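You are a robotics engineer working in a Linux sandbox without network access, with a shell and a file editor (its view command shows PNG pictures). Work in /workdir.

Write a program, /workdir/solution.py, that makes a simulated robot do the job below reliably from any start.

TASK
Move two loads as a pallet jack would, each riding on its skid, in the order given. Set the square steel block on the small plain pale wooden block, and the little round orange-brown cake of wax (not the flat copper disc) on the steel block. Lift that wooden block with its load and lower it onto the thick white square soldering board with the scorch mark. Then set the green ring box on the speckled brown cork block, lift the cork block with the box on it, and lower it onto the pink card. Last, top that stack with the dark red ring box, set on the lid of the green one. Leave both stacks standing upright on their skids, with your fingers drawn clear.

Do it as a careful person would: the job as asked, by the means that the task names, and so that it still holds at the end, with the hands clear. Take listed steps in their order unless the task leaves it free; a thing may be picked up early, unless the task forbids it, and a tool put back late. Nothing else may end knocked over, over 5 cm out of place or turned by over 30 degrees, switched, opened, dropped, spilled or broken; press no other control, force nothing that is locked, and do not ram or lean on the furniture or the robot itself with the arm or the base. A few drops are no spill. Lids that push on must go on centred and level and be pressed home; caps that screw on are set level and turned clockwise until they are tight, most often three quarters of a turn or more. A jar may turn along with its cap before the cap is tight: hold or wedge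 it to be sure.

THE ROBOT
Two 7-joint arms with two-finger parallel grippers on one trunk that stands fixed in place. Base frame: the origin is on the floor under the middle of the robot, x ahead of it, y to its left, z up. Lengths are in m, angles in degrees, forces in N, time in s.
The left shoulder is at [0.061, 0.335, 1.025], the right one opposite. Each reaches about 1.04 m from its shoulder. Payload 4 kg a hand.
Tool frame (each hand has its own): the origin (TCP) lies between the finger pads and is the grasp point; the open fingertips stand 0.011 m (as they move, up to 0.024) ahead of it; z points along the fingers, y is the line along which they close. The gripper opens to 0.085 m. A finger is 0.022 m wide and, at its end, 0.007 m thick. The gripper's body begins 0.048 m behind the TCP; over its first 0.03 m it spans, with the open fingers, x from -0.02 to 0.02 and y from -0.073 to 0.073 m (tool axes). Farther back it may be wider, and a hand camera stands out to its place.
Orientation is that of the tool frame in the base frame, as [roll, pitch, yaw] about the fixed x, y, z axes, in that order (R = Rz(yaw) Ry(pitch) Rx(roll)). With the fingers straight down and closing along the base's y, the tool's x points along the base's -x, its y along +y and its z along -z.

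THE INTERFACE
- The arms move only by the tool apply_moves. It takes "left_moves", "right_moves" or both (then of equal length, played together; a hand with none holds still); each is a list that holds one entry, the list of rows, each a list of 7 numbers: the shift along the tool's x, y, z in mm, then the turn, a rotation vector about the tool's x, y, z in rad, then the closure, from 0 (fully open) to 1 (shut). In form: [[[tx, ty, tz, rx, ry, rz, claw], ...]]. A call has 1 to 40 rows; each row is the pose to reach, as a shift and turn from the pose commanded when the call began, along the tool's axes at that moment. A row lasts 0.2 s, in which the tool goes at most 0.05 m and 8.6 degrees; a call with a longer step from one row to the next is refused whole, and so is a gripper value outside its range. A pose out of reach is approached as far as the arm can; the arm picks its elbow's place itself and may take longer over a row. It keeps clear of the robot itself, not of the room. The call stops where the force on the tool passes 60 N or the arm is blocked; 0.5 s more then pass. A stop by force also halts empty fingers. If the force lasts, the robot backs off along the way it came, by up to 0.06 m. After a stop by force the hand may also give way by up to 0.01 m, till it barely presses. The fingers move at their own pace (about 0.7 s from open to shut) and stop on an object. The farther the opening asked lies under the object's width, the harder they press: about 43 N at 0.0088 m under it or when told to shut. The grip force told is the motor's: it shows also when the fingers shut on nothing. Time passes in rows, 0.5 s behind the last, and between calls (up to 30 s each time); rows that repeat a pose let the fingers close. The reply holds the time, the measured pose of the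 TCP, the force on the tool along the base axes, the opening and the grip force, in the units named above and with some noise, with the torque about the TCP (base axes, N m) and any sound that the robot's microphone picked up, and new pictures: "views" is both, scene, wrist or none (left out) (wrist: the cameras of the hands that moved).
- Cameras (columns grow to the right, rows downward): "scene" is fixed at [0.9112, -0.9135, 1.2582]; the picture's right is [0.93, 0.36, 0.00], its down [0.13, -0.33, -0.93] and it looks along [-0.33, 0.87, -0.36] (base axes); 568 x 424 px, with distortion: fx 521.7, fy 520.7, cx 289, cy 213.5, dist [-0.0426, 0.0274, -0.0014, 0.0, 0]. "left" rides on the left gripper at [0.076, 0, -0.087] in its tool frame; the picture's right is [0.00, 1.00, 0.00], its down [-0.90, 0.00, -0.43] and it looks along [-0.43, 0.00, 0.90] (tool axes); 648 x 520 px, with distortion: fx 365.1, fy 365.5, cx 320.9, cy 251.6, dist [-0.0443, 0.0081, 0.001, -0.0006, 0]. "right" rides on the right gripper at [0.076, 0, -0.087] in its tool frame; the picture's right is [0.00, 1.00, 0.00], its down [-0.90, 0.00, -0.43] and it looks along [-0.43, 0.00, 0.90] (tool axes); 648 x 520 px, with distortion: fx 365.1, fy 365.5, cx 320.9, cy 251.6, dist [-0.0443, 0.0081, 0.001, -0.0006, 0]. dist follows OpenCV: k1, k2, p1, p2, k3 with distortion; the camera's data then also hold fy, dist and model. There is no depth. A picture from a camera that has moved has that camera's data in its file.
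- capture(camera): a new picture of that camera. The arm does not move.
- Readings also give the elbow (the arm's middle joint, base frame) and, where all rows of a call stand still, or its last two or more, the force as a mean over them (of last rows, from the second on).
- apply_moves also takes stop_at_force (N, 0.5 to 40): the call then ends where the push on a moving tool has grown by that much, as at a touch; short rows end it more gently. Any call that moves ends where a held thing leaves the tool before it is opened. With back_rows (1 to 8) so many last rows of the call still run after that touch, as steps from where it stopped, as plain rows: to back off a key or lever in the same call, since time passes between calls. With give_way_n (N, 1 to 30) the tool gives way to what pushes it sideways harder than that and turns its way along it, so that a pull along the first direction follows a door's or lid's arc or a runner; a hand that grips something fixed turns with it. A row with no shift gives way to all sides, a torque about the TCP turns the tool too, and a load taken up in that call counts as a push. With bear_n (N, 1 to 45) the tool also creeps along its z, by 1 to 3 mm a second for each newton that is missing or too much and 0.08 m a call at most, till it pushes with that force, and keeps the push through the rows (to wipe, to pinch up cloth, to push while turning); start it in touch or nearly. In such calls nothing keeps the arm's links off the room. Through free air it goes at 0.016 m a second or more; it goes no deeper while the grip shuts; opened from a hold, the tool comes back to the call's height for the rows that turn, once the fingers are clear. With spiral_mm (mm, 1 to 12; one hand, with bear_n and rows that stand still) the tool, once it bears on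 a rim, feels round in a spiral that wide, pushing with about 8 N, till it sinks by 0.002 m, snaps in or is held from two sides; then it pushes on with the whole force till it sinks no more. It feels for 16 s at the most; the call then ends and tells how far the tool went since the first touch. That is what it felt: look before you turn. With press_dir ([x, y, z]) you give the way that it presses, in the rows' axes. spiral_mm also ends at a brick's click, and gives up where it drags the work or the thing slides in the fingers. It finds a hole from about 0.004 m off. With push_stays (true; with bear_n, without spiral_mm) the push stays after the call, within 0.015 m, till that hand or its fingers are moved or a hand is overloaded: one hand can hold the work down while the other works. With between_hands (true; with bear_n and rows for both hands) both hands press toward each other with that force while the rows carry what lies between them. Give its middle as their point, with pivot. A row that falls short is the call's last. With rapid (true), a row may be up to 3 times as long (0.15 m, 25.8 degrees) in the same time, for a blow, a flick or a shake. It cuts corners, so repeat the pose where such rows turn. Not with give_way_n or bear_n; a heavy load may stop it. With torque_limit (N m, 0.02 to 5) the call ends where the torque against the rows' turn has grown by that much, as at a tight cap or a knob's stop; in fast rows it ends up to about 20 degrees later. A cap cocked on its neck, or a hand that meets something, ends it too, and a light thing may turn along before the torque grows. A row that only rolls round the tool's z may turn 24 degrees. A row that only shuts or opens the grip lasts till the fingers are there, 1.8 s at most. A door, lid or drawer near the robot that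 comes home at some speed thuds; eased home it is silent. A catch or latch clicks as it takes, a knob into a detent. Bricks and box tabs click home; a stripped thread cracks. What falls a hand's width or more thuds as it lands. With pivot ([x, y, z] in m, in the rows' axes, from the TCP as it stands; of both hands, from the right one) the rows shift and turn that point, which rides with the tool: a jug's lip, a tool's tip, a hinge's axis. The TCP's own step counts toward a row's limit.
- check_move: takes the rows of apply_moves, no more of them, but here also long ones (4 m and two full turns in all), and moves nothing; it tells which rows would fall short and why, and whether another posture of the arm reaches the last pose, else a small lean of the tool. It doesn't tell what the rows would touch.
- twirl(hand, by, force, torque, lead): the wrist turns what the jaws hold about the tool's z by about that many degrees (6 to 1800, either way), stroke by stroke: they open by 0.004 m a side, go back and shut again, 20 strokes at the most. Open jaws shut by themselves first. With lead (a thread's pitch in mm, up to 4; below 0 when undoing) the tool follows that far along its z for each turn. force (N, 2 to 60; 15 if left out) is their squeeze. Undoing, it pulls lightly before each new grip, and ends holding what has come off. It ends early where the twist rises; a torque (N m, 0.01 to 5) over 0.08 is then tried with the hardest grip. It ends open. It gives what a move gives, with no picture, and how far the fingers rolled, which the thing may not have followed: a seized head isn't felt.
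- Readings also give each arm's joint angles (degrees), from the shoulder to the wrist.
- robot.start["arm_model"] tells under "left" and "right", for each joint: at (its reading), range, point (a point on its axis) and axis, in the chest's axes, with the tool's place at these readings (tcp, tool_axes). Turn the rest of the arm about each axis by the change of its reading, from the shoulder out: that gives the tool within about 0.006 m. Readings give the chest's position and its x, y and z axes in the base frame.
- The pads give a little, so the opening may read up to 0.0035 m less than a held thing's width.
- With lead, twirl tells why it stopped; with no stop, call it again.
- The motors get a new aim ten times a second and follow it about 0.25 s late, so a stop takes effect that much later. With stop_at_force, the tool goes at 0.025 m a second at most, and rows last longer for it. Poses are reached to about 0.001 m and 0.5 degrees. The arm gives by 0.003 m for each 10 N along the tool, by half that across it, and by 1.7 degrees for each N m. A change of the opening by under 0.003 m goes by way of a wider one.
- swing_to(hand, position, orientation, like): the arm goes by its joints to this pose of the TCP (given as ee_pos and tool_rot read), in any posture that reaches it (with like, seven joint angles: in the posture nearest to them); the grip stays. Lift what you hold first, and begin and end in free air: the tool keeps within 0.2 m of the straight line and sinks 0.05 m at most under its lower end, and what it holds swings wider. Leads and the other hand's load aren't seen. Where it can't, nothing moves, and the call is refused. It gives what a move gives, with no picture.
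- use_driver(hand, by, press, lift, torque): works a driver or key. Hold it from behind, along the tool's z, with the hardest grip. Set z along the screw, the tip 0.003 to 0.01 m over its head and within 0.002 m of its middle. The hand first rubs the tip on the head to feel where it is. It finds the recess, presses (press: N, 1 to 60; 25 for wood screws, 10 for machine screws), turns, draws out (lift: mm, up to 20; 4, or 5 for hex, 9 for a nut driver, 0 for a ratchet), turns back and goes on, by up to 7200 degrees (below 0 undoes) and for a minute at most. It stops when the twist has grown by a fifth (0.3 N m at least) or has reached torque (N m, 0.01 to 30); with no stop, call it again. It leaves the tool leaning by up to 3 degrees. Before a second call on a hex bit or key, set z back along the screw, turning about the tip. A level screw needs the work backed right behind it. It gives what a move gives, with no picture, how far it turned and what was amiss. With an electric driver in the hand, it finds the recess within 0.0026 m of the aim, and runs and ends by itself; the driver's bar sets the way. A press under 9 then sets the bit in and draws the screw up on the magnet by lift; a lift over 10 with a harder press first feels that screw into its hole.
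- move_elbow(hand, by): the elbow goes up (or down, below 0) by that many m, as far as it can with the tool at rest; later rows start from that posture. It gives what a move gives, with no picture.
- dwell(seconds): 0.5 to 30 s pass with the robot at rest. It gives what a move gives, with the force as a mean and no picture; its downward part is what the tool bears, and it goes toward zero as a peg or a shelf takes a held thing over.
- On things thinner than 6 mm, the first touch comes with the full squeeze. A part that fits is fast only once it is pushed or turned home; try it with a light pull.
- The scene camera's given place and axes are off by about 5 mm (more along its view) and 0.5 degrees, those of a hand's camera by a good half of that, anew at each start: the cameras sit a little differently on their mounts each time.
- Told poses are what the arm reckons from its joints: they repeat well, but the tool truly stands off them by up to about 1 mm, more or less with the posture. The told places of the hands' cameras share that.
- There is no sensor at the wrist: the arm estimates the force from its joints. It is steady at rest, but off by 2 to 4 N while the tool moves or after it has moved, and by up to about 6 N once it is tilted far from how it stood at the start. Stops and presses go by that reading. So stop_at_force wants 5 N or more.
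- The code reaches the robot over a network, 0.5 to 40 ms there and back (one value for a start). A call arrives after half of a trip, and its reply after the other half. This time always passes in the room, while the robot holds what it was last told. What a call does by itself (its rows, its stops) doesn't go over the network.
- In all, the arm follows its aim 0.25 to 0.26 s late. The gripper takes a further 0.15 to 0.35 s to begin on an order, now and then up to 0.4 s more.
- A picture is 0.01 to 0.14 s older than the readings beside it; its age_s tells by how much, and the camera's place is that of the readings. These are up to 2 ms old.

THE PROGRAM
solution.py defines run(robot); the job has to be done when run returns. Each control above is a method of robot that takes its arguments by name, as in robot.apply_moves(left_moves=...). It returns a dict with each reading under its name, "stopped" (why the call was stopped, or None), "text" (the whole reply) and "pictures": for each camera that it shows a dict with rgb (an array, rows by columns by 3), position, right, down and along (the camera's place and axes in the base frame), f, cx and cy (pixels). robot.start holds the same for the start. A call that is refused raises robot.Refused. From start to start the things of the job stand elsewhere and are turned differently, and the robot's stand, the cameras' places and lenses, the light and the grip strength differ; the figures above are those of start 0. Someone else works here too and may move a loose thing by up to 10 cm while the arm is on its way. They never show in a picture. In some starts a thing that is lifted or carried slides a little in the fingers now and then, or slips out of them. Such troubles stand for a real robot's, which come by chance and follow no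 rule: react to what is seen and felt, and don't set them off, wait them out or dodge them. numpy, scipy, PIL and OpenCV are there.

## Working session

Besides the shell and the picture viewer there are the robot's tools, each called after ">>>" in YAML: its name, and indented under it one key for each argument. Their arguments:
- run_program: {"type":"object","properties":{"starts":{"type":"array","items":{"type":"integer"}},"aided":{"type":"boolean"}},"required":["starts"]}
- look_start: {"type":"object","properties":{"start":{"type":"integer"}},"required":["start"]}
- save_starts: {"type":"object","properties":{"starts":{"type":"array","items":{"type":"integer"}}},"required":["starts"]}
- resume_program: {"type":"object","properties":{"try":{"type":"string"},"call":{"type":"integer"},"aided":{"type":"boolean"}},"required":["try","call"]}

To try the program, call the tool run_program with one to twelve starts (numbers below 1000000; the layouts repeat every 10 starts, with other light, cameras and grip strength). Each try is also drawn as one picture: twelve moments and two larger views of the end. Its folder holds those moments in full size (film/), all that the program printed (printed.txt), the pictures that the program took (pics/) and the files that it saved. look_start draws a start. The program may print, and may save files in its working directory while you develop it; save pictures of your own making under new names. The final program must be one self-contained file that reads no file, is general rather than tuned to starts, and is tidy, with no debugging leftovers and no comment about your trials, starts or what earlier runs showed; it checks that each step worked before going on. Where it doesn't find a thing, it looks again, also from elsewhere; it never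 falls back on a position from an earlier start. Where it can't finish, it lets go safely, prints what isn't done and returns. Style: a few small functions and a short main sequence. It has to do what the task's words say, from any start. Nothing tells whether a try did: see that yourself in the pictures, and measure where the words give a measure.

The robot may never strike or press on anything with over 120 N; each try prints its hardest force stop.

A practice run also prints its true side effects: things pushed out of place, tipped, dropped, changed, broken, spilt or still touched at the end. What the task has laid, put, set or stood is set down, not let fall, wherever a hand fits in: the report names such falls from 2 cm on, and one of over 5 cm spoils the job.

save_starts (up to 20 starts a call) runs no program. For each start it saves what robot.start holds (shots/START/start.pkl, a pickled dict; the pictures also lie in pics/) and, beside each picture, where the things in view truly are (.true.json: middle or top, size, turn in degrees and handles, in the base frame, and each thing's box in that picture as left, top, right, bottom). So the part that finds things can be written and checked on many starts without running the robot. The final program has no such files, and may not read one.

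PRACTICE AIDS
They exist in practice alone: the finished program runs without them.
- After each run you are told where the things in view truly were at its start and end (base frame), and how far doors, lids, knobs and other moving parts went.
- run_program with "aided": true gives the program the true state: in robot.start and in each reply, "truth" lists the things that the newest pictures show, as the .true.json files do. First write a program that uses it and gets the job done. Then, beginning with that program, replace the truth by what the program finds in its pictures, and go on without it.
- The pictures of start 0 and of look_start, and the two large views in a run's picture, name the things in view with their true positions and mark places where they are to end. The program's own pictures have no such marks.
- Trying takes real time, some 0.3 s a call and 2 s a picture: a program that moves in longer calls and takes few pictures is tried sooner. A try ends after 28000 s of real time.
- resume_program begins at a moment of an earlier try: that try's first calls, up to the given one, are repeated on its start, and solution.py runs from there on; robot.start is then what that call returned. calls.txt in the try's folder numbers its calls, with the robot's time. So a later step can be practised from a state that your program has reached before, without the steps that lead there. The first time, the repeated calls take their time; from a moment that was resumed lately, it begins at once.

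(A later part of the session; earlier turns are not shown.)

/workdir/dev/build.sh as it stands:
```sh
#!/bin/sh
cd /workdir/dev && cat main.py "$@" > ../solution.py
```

```bash
cd /workdir/dev && for r in 247 270 239 107; do echo == $r; grep -E "PLAN|TROUBLE|TILT|grip 0.0[0-6]|left the|FIND" ../runs/021_start$r/debug.txt | grep -v " grade " | cut -c1-165; done
```

```text
== 247
  42.5 PLAN ['steel'] wood left 0.085 [ 0.524  0.317  0.875 10.     5.   ] [ 0.666  0.285  0.891 36.641  5.   ]
  61.8    grip 0.0520 0.0641 27.9 [3.1, 0.1, -0.2]
  81.2 PLAN ['wax'] steel left 0.044 [  0.654   0.119   0.882 -15.     10.   ] [ 0.664  0.286  0.917 -8.359 10.   ]
  89.4    grip 0.0175 0.0196 5.1 [0.3, 0.1, 0.0]
 101.3    grip 0.0440 0.0445 0.2 [1.2, 0.7, 1.3]
 108.4 PLAN ['wood', 'steel', 'wax'] board left 0.085 [ 0.664  0.284  0.876 36.641 35.   ] [ 0.748 -0.065  0.891 -4.035 35.   ]
 117.3    grip 0.0580 0.07 27.9 [0.0, 0.6, -0.4]
 126.4 TROUBLE the wood is not in the fingers
 164.1 PLAN ['steel', 'wax'] None right 0.085 [ 0.748 -0.065  0.908 -4.049 30.   ] [ 0.574  0.223  0.877 30.    30.   ]
 191.4    grip 0.0520 0.0641 28.3 [-1.0, -2.4, 1.1]
 194.6 TROUBLE the steel is not in the fingers
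 195.3    move r [ 0.749 -0.064  0.927 -4.5   30.   ] off [ -0.1  -0.2 -95.6] F [0.3, -0.5, 0.7] w 0.0521 0.0  stopped in row 1 (right hand): the held thing left the
 224.4 PLAN ['steel', 'wax'] None left 0.085 [ 0.746 -0.064  0.908 -4.391 45.   ] [  0.573   0.228   0.877 -30.     45.   ]
 239.0    grip 0.0520 0.0641 27.5 [0.5, 1.5, -0.7]
 256.4 TROUBLE the steel has been moved to set it right
 285.4 PLAN ['wood'] None left 0.085 [ 0.738 -0.031  0.89  -1.544 45.   ] [  0.574   0.347   0.875 -30.     45.   ]
 298.7    grip 0.0580 0.07 27.8 [0.3, 1.9, -0.5]
 316.6 TROUBLE the wood has been moved to set it right
 343.5 PLAN ['steel', 'wax'] wood left 0.085 [  0.577   0.228   0.874 -29.658   0.   ] [  0.578   0.346   0.89  -29.891   0.   ]
 355.3    grip 0.0520 0.0641 27.9 [0.5, -0.8, 0.6]
 361.1    move l [  0.578   0.34    0.91  -30.2     0.1  ] off [ 0.1 -5.8 -0.6] F [-0.5, 1.4, -1.5] w 0.0521 0.1 zmax 0.910 stopped in row 10 (left hand): the held t
 361.1 TROUBLE the left hand did not arrive: stopped in row 10 (left hand): the held thing left the tool; the commanded pose is now the measured one
 388.6 PLAN ['steel', 'wax'] wood left 0.085 [   0.58     0.268    0.874 -115.655    0.   ] [  0.58    0.349   0.89  -25.406   0.   ]
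 411.2    grip 0.0520 0.0641 27.3 [-0.1, 0.4, 2.8]
 432.4 PLAN ['wood', 'steel', 'wax'] board left 0.085 [  0.576   0.351   0.875 -25.406  50.   ] [ 0.747 -0.065  0.89  -4.035 50.   ]
 441.0    grip 0.0580 0.07 28.2 [-1.2, -1.7, 0.4]
 466.8 PLAN ['green'] cork right 0.074 [ 0.581 -0.007  0.884  1.75  15.   ] [ 0.542  0.098  0.914 27.884 15.   ]
 475.7    grip 0.0440 0.0496 16.0 [0.4, -1.5, 0.2]
 499.4 PLAN ['cork', 'green'] card right 0.085 [ 0.543  0.099  0.888 27.884 10.   ] [ 0.65  -0.295  0.89  19.483 10.   ]
 510.3    grip 0.0500 0.0619 27.5 [1.9, -1.7, 1.0]
 535.9 PLAN ['red'] green right 0.074 [  0.523  -0.095   0.883 -15.      5.   ] [ 0.649 -0.293  0.951 19.265  5.   ]
 544.5    grip 0.0440 0.0496 16.8 [-0.1, 0.6, 1.1]
== 270
  42.0 PLAN ['steel'] wood left 0.085 [0.586 0.346 0.874 4.658 0.   ] [  0.589   0.186   0.89  -36.859   0.   ]
  61.8    grip 0.0520 0.0639 33.7 [-0.7, -0.4, 0.3]
  81.4 PLAN ['wax'] steel left 0.044 [  0.813   0.197   0.883 -15.     30.   ] [  0.582   0.189   0.918 -21.518  30.   ]
  89.7    grip 0.0175 0.0195 5.2 [0.2, -0.9, 1.3]
 102.6    grip 0.0440 0.044 0.1 [0.0, 0.1, 0.0]
 109.8 PLAN ['wood', 'steel', 'wax'] board right 0.085 [ 0.587  0.184  0.876 53.141 35.   ] [ 0.799 -0.067  0.891 -4.228 35.   ]
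 120.6    grip 0.0580 0.0701 33.5 [1.2, -3.6, 0.6]
 126.5    move r [ 0.668  0.088  0.926 31.3   35.4  ] off [-131.   155.6   15.1] F [0.8, -1.8, -0.6] w 0.0583 0.0 zmax 0.926 stopped in row 12 (right hand): the held
 126.5 TROUBLE the right hand did not arrive: stopped in row 12 (right hand): the held thing left the tool; the commanded pose is now the measured one
 154.8 PLAN ['steel', 'wax'] wood left 0.085 [  0.628   0.15    0.891 -44.603   5.   ] [  0.617   0.153   0.891 -45.734   5.   ]
 180.3    grip 0.0520 0.0639 33.9 [0.1, -0.6, 0.1]
 198.5 PLAN ['wood', 'steel', 'wax'] board right 0.085 [ 0.615  0.15   0.876 44.266 35.   ] [ 0.799 -0.067  0.891 -4.164 35.   ]
 209.4    grip 0.0580 0.0701 34.1 [1.6, -5.5, 1.4]
 232.5 PLAN ['green'] cork right 0.074 [ 0.6   -0.153  0.884 50.438 15.   ] [ 0.599  0.027  0.914 22.685 15.   ]
 240.8    grip 0.0440 0.0496 19.4 [0.3, -1.6, 2.2]
 262.4 PLAN ['cork', 'green'] card right 0.085 [ 0.599  0.027  0.889 22.685 20.   ] [ 0.779 -0.308  0.891 -2.589 20.   ]
 272.8    grip 0.0500 0.062 34.2 [-0.1, -1.9, 0.5]
 298.5 PLAN ['red'] green right 0.074 [ 0.614 -0.463  0.885 68.031 25.   ] [ 0.777 -0.31   0.953 -3.026 25.   ]
 307.4    grip 0.0440 0.0496 20.0 [-0.1, -1.5, 0.2]
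== 239
  41.9 PLAN ['steel'] wood left 0.085 [  0.791   0.259   0.877 -14.829  25.   ] [  0.625   0.067   0.893 -35.984  25.   ]
  63.3    grip 0.0520 0.0638 40.7 [-1.6, 1.2, -0.1]
  69.4    move l [  0.693   0.143   0.911 -27.7    25.2  ] off [68.2 76.1 -2.3] F [0.7, 1.6, 0.1] w 0.0524 0.0 zmax 0.913 stopped in row 12 (left hand): the held thi
  69.4 TROUBLE the left hand did not arrive: stopped in row 12 (left hand): the held thing left the tool; the commanded pose is now the measured one
  96.3 PLAN ['steel'] wood left 0.085 [  0.756   0.212   0.877 -19.571  20.   ] [  0.625   0.066   0.893 -35.875  20.   ]
 107.9 TROUBLE the steel is not as it should be
 136.3 PLAN ['steel'] wood left 0.085 [  0.83    0.229   0.877 -20.123  30.   ] [  0.625   0.067   0.893 -35.984  30.   ]
 149.9    grip 0.0520 0.0642 40.8 [0.0, 1.9, 1.4]
 171.2 PLAN ['wax'] steel left 0.044 [  0.862   0.141   0.882 -15.     40.   ] [  0.62    0.068   0.917 -22.01   40.   ]
 179.8    grip 0.0175 0.0198 6.8 [-0.2, 3.1, 0.3]
 193.0    grip 0.0440 0.0441 0.0 [-0.7, 3.5, 1.3]
 200.9 PLAN ['wood', 'steel', 'wax'] board right 0.085 [ 0.625  0.062  0.876 54.016 40.   ] [ 0.846 -0.114  0.891 -4.164 40.   ]
 211.1    grip 0.0580 0.0699 41.3 [0.1, -0.1, 2.1]
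 234.7 PLAN ['green'] cork right 0.074 [  0.599  -0.191   0.884 -16.094  10.   ] [ 0.625 -0.046  0.914 -4.403 10.   ]
 242.6    grip 0.0440 0.0498 20.0 [1.2, 0.6, 0.7]
 265.4 PLAN ['cork', 'green'] card right 0.085 [ 0.623 -0.046  0.89  -4.403 30.   ] [  0.824  -0.346   0.892 -29.397  30.   ]
 275.5    grip 0.0500 0.0619 40.8 [1.4, 1.2, 0.4]
 279.1    move r [ 0.623 -0.046  0.921 -4.2   30.1  ] off [-0.  -0.2 -0.2] F [1.9, 0.5, -0.9] w 0.0505 0.1  stopped in row 7 (right hand): the held thing left the to
 279.1 TROUBLE the right hand did not arrive: stopped in row 7 (right hand): the held thing left the tool; the commanded pose is now the measured one
 306.7 PLAN ['cork', 'green'] card right 0.085 [ 0.621 -0.047  0.889 -2.614 45.   ] [  0.822  -0.345   0.891 -29.397  45.   ]
 320.5    grip 0.0500 0.0619 40.3 [-0.3, 0.3, 1.4]
 343.2 PLAN ['red'] green right 0.074 [ 0.67  -0.377  0.885  8.688 35.   ] [  0.822  -0.345   0.953 -30.531  35.   ]
 350.7    grip 0.0440 0.0502 20.2 [0.8, 1.0, -0.6]
== 107
  42.4 PLAN ['steel'] wood left 0.085 [ 0.52   0.317  0.875 10.171  5.   ] [ 0.662  0.285  0.891 36.859  5.   ]
  62.2    grip 0.0520 0.064 29.6 [0.7, 0.4, 1.8]
  81.8 PLAN ['wax'] steel left 0.044 [  0.652   0.119   0.882 -15.     10.   ] [ 0.661  0.287  0.917 -7.628 10.   ]
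  89.9    grip 0.0175 0.0195 5.1 [0.2, 0.5, 1.0]
 102.0    grip 0.0440 0.0439 0.1 [0.8, -0.2, 2.0]
 109.3 PLAN ['wood', 'steel', 'wax'] board left 0.085 [ 0.66   0.283  0.876 36.859 35.   ] [ 0.747 -0.064  0.891 -4.035 35.   ]
 118.1    grip 0.0580 0.07 30.1 [0.7, -0.7, 2.5]
 142.3 PLAN ['green'] cork right 0.074 [ 0.58  -0.006  0.884  1.531 15.   ] [ 0.54   0.099  0.914 27.912 15.   ]
 151.6    grip 0.0440 0.0495 17.1 [-1.3, 1.6, 1.2]
 173.1 PLAN ['cork', 'green'] card right 0.085 [ 0.542  0.099  0.888 27.912 10.   ] [ 0.65  -0.294  0.89  19.828 10.   ]
 184.1    grip 0.0500 0.062 29.9 [-0.2, 0.1, -0.7]
 209.5 PLAN ['red'] green right 0.074 [  0.521  -0.094   0.883 -15.219   5.   ] [ 0.647 -0.291  0.951 19.828  5.   ]
 215.0 TROUBLE the red is not as it should be
 242.2   FIND lying red 0.24 [  0.563  -0.17    0.916 165.846  -4.135   4.964]
 242.2 PLAN ['red'] green right 0.074 [  0.557  -0.171   0.883 -13.577   5.   ] [ 0.649 -0.29   0.951 20.047  5.   ]
 272.6    grip 0.0440 0.0495 17.7 [0.5, 0.3, -0.6]
```

```bash
cd /workdir/dev && python stats.py '021*' | sed 's/np.float64//g' | awk '{ if ($0 ~ /low \[0\.[0-2]/ || $0 ~ /absent \[/ || $0 ~ /qmin/) print }' | cut -c1-130
```

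```text
cork take2 cork n 9 low [0.21, 0.37, 0.42] med 0.58 maxerr 2.0 absent 
cork take3 green n 9 low [0.24, 0.27, 0.28] med 0.33 maxerr 1.5 absent 
red deliver green n 4 low [0.28, 0.41, 0.45] med 0.45 maxerr 2.1 absent 
red take2 red n 8 low [0.48, 0.49, 0.52] med 0.64 maxerr 1.9 absent [-0.0]
steel take2 steel n 14 low [0.38, 0.4, 0.42] med 0.49 maxerr 2.6 absent [-0.02]
wax take3 wax n 8 low [0.18, 0.23, 0.32] med 0.47 maxerr 2.6 absent 
wood take2 wood n 11 low [0.29, 0.3, 0.33] med 0.5 maxerr 2.7 absent 
wood take3 steel n 10 low [0.28, 0.31, 0.38] med 0.45 maxerr 1.5 absent 
wood take3 wood n 11 low [0.23, 0.26, 0.27] med 0.38 maxerr 2.7 absent 
board False qmin [0.49, 0.5] errmax [(2.5), (2.5)]
board True qmin [0.5, 0.54] errmax [(2.7), (3.1)]
card False qmin [0.48, 0.6] errmax [(2.0), (3.0)]
card True qmin [0.4, 0.62] errmax [(2.8), (3.3)]
cork False qmin [0.49, 0.54] errmax [(1.8), (1.9)]
cork True qmin [0.39, 0.48] errmax [(2.3), (2.5)]
green False qmin [0.45, 0.52] errmax [(2.1), (2.3)]
green True qmin [0.36, 0.37] errmax [(2.2), (37.0)]
red False qmin [0.49, 0.56] errmax [(2.2), (2.8)]
red True qmin [0.35, 0.41] errmax [(2.5), (2.5)]
slate False qmin [0.47, 0.52] errmax [(2.0), (3.4)]
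slate True qmin [0.46, 0.51] errmax [(3.3), (3.6)]
steel False qmin [0.51, 0.59] errmax [(1.5), (2.0)]
steel True qmin [0.42, 0.43] errmax [(2.6), (2.6)]
wax False qmin [0.53, 0.62] errmax [(2.2), (2.4)]
wax True qmin [0.66, 0.74] errmax [(2.2), (2.5)]
wood False qmin [0.46, 0.48] errmax [(1.6), (2.7)]
wood True qmin [0.43, 0.43] errmax [(2.6), (2.7)]
```

```bash
cd /workdir/dev && ./build.sh && cmp main.py ../solution.py && wc -l ../solution.py && cat ../solution.py | sed -n 1,420p
```

```text
816 ../solution.py
"""Load two skids and move them like a pallet jack, guided by the hand cameras.

Lengths are in m and angles in degrees. A thing's place is the middle of its top face, its yaw and
its lean about the base's y and x; a hand's pose is the tool point, its heading and its forward tilt.
"""
import itertools

import cv2
import numpy as np
from scipy import ndimage, optimize
from scipy.spatial.transform import Rotation

STEPS = [("steel", "wood"), ("wax", "steel"), ("wood", "board"),
         ("green", "cork"), ("cork", "card"), ("red", "green")]
LOAD = {base: name for name, base in STEPS}
SKID = {"steel": "wood", "wax": "wood", "green": "cork"}
# Length, width, height; whatever rides comes before what carries it.
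SIZE = {"wax": (0.02, 0.02, 0.014), "red": (0.05, 0.05, 0.036), "green": (0.05, 0.05, 0.036),
        "steel": (0.064, 0.064, 0.019), "cork": (0.11, 0.062, 0.03), "wood": (0.1, 0.07, 0.016),
        "card": (0.127, 0.076, 0.002), "board": (0.17, 0.15, 0.011), "slate": (0.33, 0.205, 0.004)}
THINGS, BOXES = list(SIZE), ("green", "red")
# After a fall a thing may lie on its side, with its top toward its x axis, or stand on its head.
SIZE |= {"lying " + name: SIZE[name][::-1] for name in ("wax", *BOXES)}
SIZE |= {"upturned " + name: SIZE[name] for name in BOXES}
BEVEL = {"cork": 0.004, "green": 0.003, "red": 0.003, "wood": 0.002}
# Ranges of hue, saturation, value and grain, once a picture is balanced to the bench top's colour.
BENCH_RGB = np.array([208, 175, 101])
LOOKS = {"wax": ((30, 58), (0.4, 0.8), (0.25, 2), (0, 1)),
         "red": ((-35, 10), (0.36, 0.72), (0.08, 0.7), (0, 1)),
         "green": ((105, 200), (0.15, 0.7), (0.05, 0.75), (0, 1)),
         "steel": ((-90, 270), (0, 0.27), (0, 3), (0, 1)),
         "cork": ((18, 45), (0.25, 0.7), (0.3, 2), (0.014, 1)),
         "wood": ((28, 70), (0.18, 0.65), (0.25, 2), (0, 1)),
         "card": ((-65, 3), (0.1, 0.48), (0.45, 2), (0, 1)),
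         "board": ((-90, 270), (0, 0.33), (0.5, 3), (0, 1)),
         "slate": ((-90, 270), (0, 0.3), (0.08, 0.6), (0, 1)),
         "bench": ((28, 70), (0.25, 0.9), (0.3, 2), (0, 1)),
         "glare": ((-90, 270), (0, 0.25), (0.8, 3), (0, 1))}
# Contrast of the fainter things' edges, and grades of a match.
CONTRAST = {"wax": 0.55, "cork": 0.6}
FAINT, GOOD, SURE = 0.1, 0.3, 0.4
# How far the fingertips reach below the thing's middle, and how far the jaws squeeze.
GRIP = {"steel": (0.0065, 0.012), "wood": (0.005, 0.012), "cork": (0, 0.012),
        "wax": (0.004, 0.0025), "green": (0.01, 0.006), "red": (0.01, 0.006)}

BENCH = 0.853
CELL = 0.0025
GRID = np.dstack(np.meshgrid(np.arange(0.42, 1.02, CELL), np.arange(-0.68, 0.68, CELL), [BENCH]))
OPEN = 0.0853
UP = np.array([0, 0, 1, 0, 0])
ATTEMPTS = 16


class Trouble(Exception):
    """A step did not go as planned."""


# Geometry

def wrap(angle, period=360):
    return (angle + period / 2) % period - period / 2


def kind(name):
    return name.split()[-1]


def symmetry(name):
    return 15 if name == "wax" else 90 if SIZE[name][0] == SIZE[name][1] else 180


def outline(name, n=16):
    """Points round the top face, n to a side, and their outward normals."""
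    if name == "wax":
        a = np.arange(4 * n) * np.pi / (2 * n)
        normal = np.c_[np.cos(a), np.sin(a), 0 * a]
        return normal * SIZE[name] / 2, normal
    normal = np.repeat([[1, 0, 0], [0, 1, 0], [-1, 0, 0], [0, -1, 0]], n, axis=0)
    along = np.tile(np.linspace(-0.9, 0.9, n), 4)[:, None] * np.cross([0, 0, 1], normal)
    return (normal + along) * SIZE[name] / 2, normal


def rims(name):
    """The edges round a thing's two ends: points, tangents, and normals of the side and of the end."""
    shape, order = ("wax", [2, 1, 0]) if name == "lying wax" else (name, [0, 1, 2])
    rim, out = (np.tile(v, (2, 1))[:, order] for v in outline(shape))
    end = np.repeat([[0, 0, 1], [0, 0, -1]], len(rim) // 2, axis=0)[:, order]
    points = rim + end * (SIZE[shape][2] / 2 - BEVEL.get(kind(name), 0)) - [0, 0, SIZE[name][2] / 2]
    return points, np.cross(end, out), out, end


def attitude(place):
    return Rotation.from_euler("zyx", np.asarray(place)[..., 3:], degrees=True)


def placed(points, place):
    """Points of a thing in the base frame, for one place or a list of them."""
    return points @ attitude(place).inv().as_matrix() + np.asarray(place)[..., None, :3]


def local(points, place):
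    return attitude(place).inv().apply(points[..., :3] - place[:3])


def solid(name, place):
    rim = outline(name)[0]
    return placed(np.vstack([rim, rim - [0, 0, SIZE[name][2]]]), place)


def within(points, name, place, slack=0):
    """Whether all these points lie over or under the thing."""
    return (np.abs(local(points, place)[..., :2]) < np.array(SIZE[name][:2]) / 2 + slack).all()


def near(place, other):
    return other is not None and np.linalg.norm(place[:3] - other[:3]) < 0.006


def cells(points):
    """Column and row of the bench map under each point."""
    index = np.round((points - GRID[0, 0])[:, :2] / CELL).astype(np.int32)
    return np.clip(index, 0, np.array(GRID.shape[1::-1], np.int32) - 1)


def widen(heights, reach):
    return cv2.dilate(heights, cv2.getStructuringElement(cv2.MORPH_ELLIPSE, (2 * round(reach / CELL) + 1,) * 2))


def headroom(points, heights):
    """How far the lowest of these points stays above a height map."""
    column, row = cells(points).T
    return (points[:, 2] - heights[row, column]).min()


def turn(pose):
    return Rotation.from_euler("xyz", [180, -pose[4], pose[3]], degrees=True)


def tip(width):
    """How far the fingertips stand ahead of the tool point."""
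    return np.sqrt(0.0575 ** 2 - (width / 2 - 0.0057) ** 2) - 0.033


def hand_parts(width):
    """Corners of the pads, links, knuckles and palm in the tool frame."""
    y, z = width / 2, tip(width)
    prisms = [(0.011, [(y, z), (y + 0.01, z), (y + 0.014, z - 0.04), (y, z - 0.04)]),
              (0.014, [(y, z - 0.04), (y + 0.03, z - 0.042), (0.073, -0.09), (0.02, -0.09)]),
              (0.019, [(y - 0.002, z - 0.041), (y + 0.014, z - 0.041), (0.04, -0.09), (0.006, -0.07)]),
              (0.015, [(0, -0.056), (0.03, -0.056), (0.04, -0.1), (0, -0.1)])]
    return [np.array([(x, side * a, b) for x in (-half, half) for a, b in quad])
            for half, quad in prisms for side in (1, -1)]


def hand_points(width):
    """Points on the fingers, the gripper's body, its camera and the wrist, in the tool frame."""
    y, z = width / 2, tip(width)
    boxes = [((-0.011, 0.011), (y, y + 0.012), (z - 0.036, z)),
             ((-0.014, 0.014), (y, y + 0.03), (z - 0.05, z - 0.035)),
             ((-0.02, 0.02), (0, 0.073), (-0.085, -0.05)),
             ((-0.06, 0.1), (0, 0.016), (-0.12, -0.075)),
             ((-0.05, -0.04), (0, 0.035), (-0.33, -0.12))]
    grids = [np.meshgrid(*[np.linspace(a, b, 2 + int((b - a) / 0.012)) for a, b in box]) for box in boxes]
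    points = np.vstack([np.stack(grid, -1).reshape(-1, 3) for grid in grids])
    return np.vstack([points, points * [1, -1, 1]])


def climb(score, start, span, rounds=4, n=5):
    """Maximise a score on ever finer grids round a start."""
    best, span = np.array(start, float), np.array(span, float)
    grid = np.stack(np.meshgrid(*[np.linspace(-1, 1, n) if s else [0] for s in span]), -1)
    for _ in range(rounds):
        tries = best + grid.reshape(-1, len(span)) * span
        best, span = tries[score(tries).argmax()], span / 2
    return best


# Seeing

class View:
    """A hand camera's picture as fields of shade, edge direction and colour."""

    def __init__(self, picture, pose, width, gains, mount=(0, 0, 0)):
        K = np.array([[picture["f"], 0, picture["cx"]], [0, picture["fy"], picture["cy"]], [0, 0, 1]])
        rgb = cv2.undistort(picture["rgb"], K, np.array(picture["dist"], float))
        scale = np.clip((picture["position"][2] - BENCH - 0.02) / 0.3, 0.4, 1)
        rgb = cv2.resize(rgb, None, fx=scale, fy=scale, interpolation=cv2.INTER_AREA) * np.float32(gains)
        shrink = [[scale, 0, (scale - 1) / 2], [0, scale, (scale - 1) / 2], [0, 0, 1]]
        self.matrix = shrink @ K @ [picture["right"], picture["down"], picture["along"]]
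        self.pose, self.width = pose, width
        self.eye = picture["position"] + turn(pose).apply(mount)
        self.shade = np.log(rgb.mean(2) + 10)
        log = cv2.GaussianBlur(np.log(rgb + 40), None, 1.2)
        gx, gy = cv2.Sobel(log, -1, 1, 0, scale=1 / 8), cv2.Sobel(log, -1, 0, 1, scale=1 / 8)
        xx, yy, xy = (gx * gx).sum(2), (gy * gy).sum(2), (gx * gy).sum(2)
        peak = cv2.dilate(xx + yy, np.ones((5, 5))) + 4 * np.median(xx + yy) + 0.008 ** 2
        self.edges = np.dstack([yy - xx, -2 * xy]) / peak[..., None]
        hue, sat, val = cv2.split(cv2.cvtColor(cv2.GaussianBlur(rgb, None, 1.5) / 255, cv2.COLOR_RGB2HSV))
        grain = cv2.blur(np.abs(log[..., 1] - cv2.GaussianBlur(log[..., 1], None, 4)), (9, 9))
        self.colours = np.dstack([(hue + 90) % 360 - 90, sat * val / np.maximum(val, 0.25), val, grain])

    def project(self, points):
        q = (points - self.eye) @ self.matrix.T
        return (q[..., :2] / np.maximum(q[..., 2:], 0.005)).astype(np.float32)

    def sample(self, image, points):
        return cv2.remap(image, self.project(points), None, cv2.INTER_LINEAR)

    def clear(self, solids=()):
        """Mask of the pixels that neither the hand nor these solids hide."""
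        mask = np.ones(self.edges.shape[:2], np.float32)
        hand = [turn(self.pose).apply(part) + self.pose[:3] for part in hand_parts(self.width)]
        for corners in [*hand, *solids]:
            cv2.fillConvexPoly(mask, cv2.convexHull(self.project(corners).astype(np.int32)), 0)
        return cv2.erode(mask, np.ones((7, 7)), borderValue=0)

    def like(self, name):
        return cv2.inRange(self.colours, *np.array(LOOKS[kind(name)], float).T).astype(np.float32) / 255

    def along(self, points, tangents, edges=None):
        """How well the picture's edges run along these tangents, from -1 to 1."""
        step = self.project(points + 0.002 * tangents) - self.project(points)
        angle = 2 * np.arctan2(step[..., 1], step[..., 0])
        edge = self.sample(self.edges if edges is None else edges, points)
        return edge[..., 0] * np.cos(angle) + edge[..., 1] * np.sin(angle)


def balance(pictures):
    """The channel gains that give the bench top its known colour."""
    rgb = np.vstack([picture["rgb"][::4, ::4] for picture in pictures])
    top = cv2.inRange(cv2.cvtColor(np.float32(rgb / 255), cv2.COLOR_RGB2HSV), (20, 0.35, 0.15), (70, 1, 1))
    return BENCH_RGB / np.median(np.vstack([BENCH_RGB, rgb[top > 0]]), axis=0)


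def mount_error(views):
    """How far the camera sits off its told place, from where it sees its own finger pads."""
    ends = np.array([((-7, 0, -1.3), (7, 0, -1.3)), ((-10.6, 0, -6), (-10.6, 0, -30)),
                     ((11, 1.4, -6), (11, 1.4, -34)), ((11, 6.6, -6), (11, 6.6, -34)),
                     ((11, 1, -4.2), (11, 6, -4.2)), ((11, 2, -38.6), (11, 6, -38.6))]) / 1000
    ends += [0, views[0].width / 2, tip(views[0].width)]
    a, b = np.vstack([ends, ends * [1, -1, 1]]).transpose(1, 0, 2)
    points, tangents = np.linspace(a, b, 8).reshape(-1, 3), np.tile(b - a, (8, 1))

    def score(errors):
        return sum(view.along((points - errors[:, None]) @ turn(view.pose).as_matrix().T + view.pose[:3],
                              turn(view.pose).apply(tangents)).mean(1) for view in views)

    return climb(score, climb(score, np.zeros(3), [0.009] * 3, 1, 23), [0.001] * 3)


class Fit:
    """Matches one thing's edges and colour to some views."""

    def __init__(self, name, views, covers=()):
        self.name, self.covers, self.round = name, covers, name == "wax"
        self.layers = [(view, view.clear(covers), view.like(name)) for view in views]

    def sides(self, places):
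        """For each place and side, the summed edge match and how much of the side is in view."""
        points, *directions = (placed(v, places) for v in rims(self.name))
        tangent, out, end = (v - places[:, None, :3] for v in directions)
        total, seen = np.zeros((2, *points.shape[:2]))
        for view, clear, _ in self.layers:
            if view.sample(clear, points[:1]).any():
                side, cap = ((normal * (view.eye - points)).sum(-1) > 0.01 for normal in (out, end))
                weight = np.where(side, 0.5, cap) * view.sample(clear, points)
                total += weight * view.along(points, tangent)
                seen += weight
        return [a.reshape(len(places), 2, 4, -1).sum(1).mean(2) for a in (total, seen)]

    def score(self, places, start, freedom=0.018):
        total, seen = self.sides(places)
        stray = (places - start) / [freedom, freedom, 0.1, 27, 130, 130]
        return total.sum(1) / (seen.sum(1) + 0.5) - (stray ** 2).sum(1)

    def quality(self, place, sides=3):
        """Grade of the match: enough sides must be in view, each with its edge, and the top have its colour."""
        total, seen = (a[0] for a in self.sides(place[None]))
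        match = (total / (seen + 0.05))[seen > 0.12]
        if len(match) < sides:
            return 0
        rim, normal = outline(self.name)
        face = placed(np.vstack([0.3 * rim, 0.55 * rim, 0.75 * rim, 0.85 * rim, rim - 0.003 * normal]), place[None])
        right = sum(view.sample(clear * like, face).sum() for view, clear, like in self.layers)
        shown = sum(view.sample(clear, face).sum() for view, clear, _ in self.layers)
        colour = min(1, (right + 2) / (shown + 2) / 0.7)
        return colour * (match.mean() + match.min()) / 2 / CONTRAST.get(kind(self.name), 1)

    def slide(self, start, reach=0.005):
        """The best place near this one at the same height."""
        twist = 0 if self.round else min(8, 70 * reach / SIZE[self.name][0])
        place = climb(lambda p: self.score(p, start), start, [reach, reach, 0, twist, 0, 0], 1, 9)
        return climb(lambda p: self.score(p, start), place, [0.002, 0.002, 0, twist / 2, 0, 0])

    def tumble(self, start):
        """The best place near this one at any height and lean."""
        span = np.array([0.012, 0.012, 0.015, 10, 30, 30])
        for _ in range(2):
            start = optimize.differential_evolution(
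                lambda p: -self.score(p.T, start, 0.06), np.c_[start - span, start + span], x0=start, maxiter=40,
                popsize=20, tol=0, polish=False, vectorized=True, updating="deferred", seed=0).x
        return start

    def template(self, yaw):
        """Kernels for the two edge channels and for the wrong-colour channel of the top face."""
        rim, normal = (placed(v, [0, 0, 0, yaw, 0, 0])[:, :2] for v in outline(self.name, 24))
        half = int(np.abs(rim).max() / CELL) + 2
        kernels = np.zeros((3, 2 * half + 1, 2 * half + 1), np.float32)
        column, row = np.round(rim / CELL + half).astype(int).T
        angle = 2 * np.arctan2(normal[:, 1], normal[:, 0])
        np.add.at(kernels, (slice(2), row, column), -np.array([np.cos(angle), np.sin(angle)]) / len(rim))
        cv2.fillConvexPoly(kernels[2], np.round(0.85 * rim / CELL + half).astype(np.int32), 1)
        kernels[2] *= -0.6 / kernels[2].sum()
        return kernels

    def search(self, rise):
        """The likeliest places on the whole bench, with the underside this far above it."""
        grid = GRID + [0, 0, rise + SIZE[self.name][2]]
        maps = np.zeros((*grid.shape[:2], 4), np.float32)
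        for view, clear, like in self.layers:
            blur = 255 * CELL / (view.eye[2] - grid[0, 0, 2])
            soft = cv2.GaussianBlur(view.edges, None, blur) * (1 + blur / 2)
            edges = [view.along(grid, np.array(tangent), soft) for tangent in ([1, 0, 0], [1, 1, 0])]
            layers = [*edges, 1 - view.sample(like, grid), np.ones(grid.shape[:2])]
            maps += np.dstack(layers) * view.sample(clear, grid)[..., None]
        maps /= maps[..., 3:] + 0.3
        yaws = np.arange(0, 1 if self.round else symmetry(self.name), 5)
        scores = [sum(cv2.filter2D(maps[..., k], -1, kernel, borderType=cv2.BORDER_CONSTANT)
                      for k, kernel in enumerate(self.template(yaw))) for yaw in yaws]
        best, yaw = np.max(scores, 0), yaws[np.argmax(scores, 0)]
        peaks = sorted(zip(*np.nonzero(best >= cv2.dilate(best, np.ones((9, 9))))), key=lambda p: -best[p])
        return [self.slide(np.r_[grid[p], yaw[p], 0, 0]) for p in peaks[:3]]

    def find(self, last=None, seat=None):
        """The best match's worth and place: where the thing last was, else anywhere, also under its load's seat."""
        rise = 0 if seat is None else seat[2] - SIZE[self.name][2] - BENCH

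        def worth(place):
            """A hidden thing is inferred from its load only if that stands raised or where the thing was."""
            stayed = near(place, last)
            bears = seat is not None and abs(local(seat, place)[2]) < 0.006 and within(seat, self.name, place)
            return self.quality(place) + 0.1 * stayed + 0.35 * (bears and (stayed or seat[2] > BENCH + 0.007))

        tries = [] if last is None else [self.slide(last), last]
        if not tries or self.quality(tries[0]) < GOOD:
            tries += self.search(0)
            if rise > 0.007:
                tries += [self.slide(seat), *self.search(rise)]
            if unsure := max(map(worth, tries)) < SURE:
                tries += [place for level in np.arange(0.007, 0.075, 0.007) for place in self.search(level)]
            if unsure or last is not None:
                tries.append(self.tumble(max(tries, key=worth)))
        return max(map(worth, tries)), max(tries, key=worth)

    def seam(self, place):
        """Above zero if a box's seam shows on the side of its middle where the lid should be."""
        order = [2, 1, 0] if self.name.startswith("lying") else [0, 1, 2]
        rim, normal = outline(kind(self.name))
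        bands = np.linspace(rim - [0, 0, 0.01], rim + [0, 0, 0.01], 21)[..., order]
        total, seen = 0, 0.01
        for view, clear, _ in self.layers:
            at = Fit(self.name, [view], self.covers).slide(place, 0.002)
            points, ray = placed(bands - [0, 0, SIZE[self.name][2] / 2], at), local(view.eye, at)
            facing = np.clip(normal[:, order] @ ray / np.linalg.norm(ray) - 0.2, 0, 1)
            weight = facing * view.sample(clear, points).min(0)
            shade = (view.sample(view.shade, points) * weight).reshape(len(bands), 4, -1).sum(2)
            crease = np.abs(shade[4:-4] - (shade[8:] + shade[:-8]) / 2)
            total, seen = total + (crease[-4:].max(0) - crease[:4].max(0)).sum(), seen + weight.sum()
        return total / seen


def how_it_fell(name, worth, place, views, covers):
    """Name, worth and place of a thing that has shifted, and so may no longer be upright."""
    lying = Fit("lying " + name, views, covers)
    if name in BOXES:
        other, at = lying.find()
    else:
        tries = [lying.slide(np.r_[place[:2], place[2] + 0.003, yaw, 0, 0]) for yaw in range(0, 180, 15)]
        at = lying.tumble(max(tries, key=lying.quality))
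        other = lying.quality(at)
    if other > worth + 0.05:
        return lying.name, other, at + [0, 0, 0, 180 * (name in BOXES and lying.seam(at) < 0), 0, 0]
    if name in BOXES and Fit(name, views, covers).seam(place) < -0.018:
        return "upturned " + name, worth, place
    return name, worth, place


def clutter(views, solids, front):
    """Guessed heights of whatever else is on the bench: the wider a patch, the taller."""
    bare = shown = 0
    for view in views:
        clear = view.clear(solids) * (1 - view.like("glare"))
        bare, shown = bare + view.sample(clear * view.like("bench"), GRID), shown + view.sample(clear, GRID)
    odd = (bare + 0.2 < 0.55 * shown) & (GRID[..., 0] > front)
    patches = ndimage.label(ndimage.binary_opening(odd, iterations=2))[0]
    across = np.sqrt(np.bincount(patches.ravel())) * CELL
    return widen(BENCH + (patches > 0) * np.clip(1.3 * across, 0.027, 0.055)[patches], 0.005)


class Bench:
    """Where the things are, as last seen or carried."""

    def __init__(self):
        self.places, self.clutter = {}, None
        self.front = None  # whatever shows nearer than this may be floor

    def solids(self, above=0):
        return [solid(name, place) for name, place in self.places.items() if place[2] > above]

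    def seat(self, name):
        """The place of the thing's underside, if it is known."""
        if name not in self.places:
            return None
        return np.r_[placed([0, 0, -SIZE[name][2]], self.places[name])[0], self.places[name][3:]]

    def above(self, name, base):
        place, under = self.places[name], self.places[base]
        return local(place, under)[2] > 0.001 and within(place, base, under)

    def stack(self, name):
```

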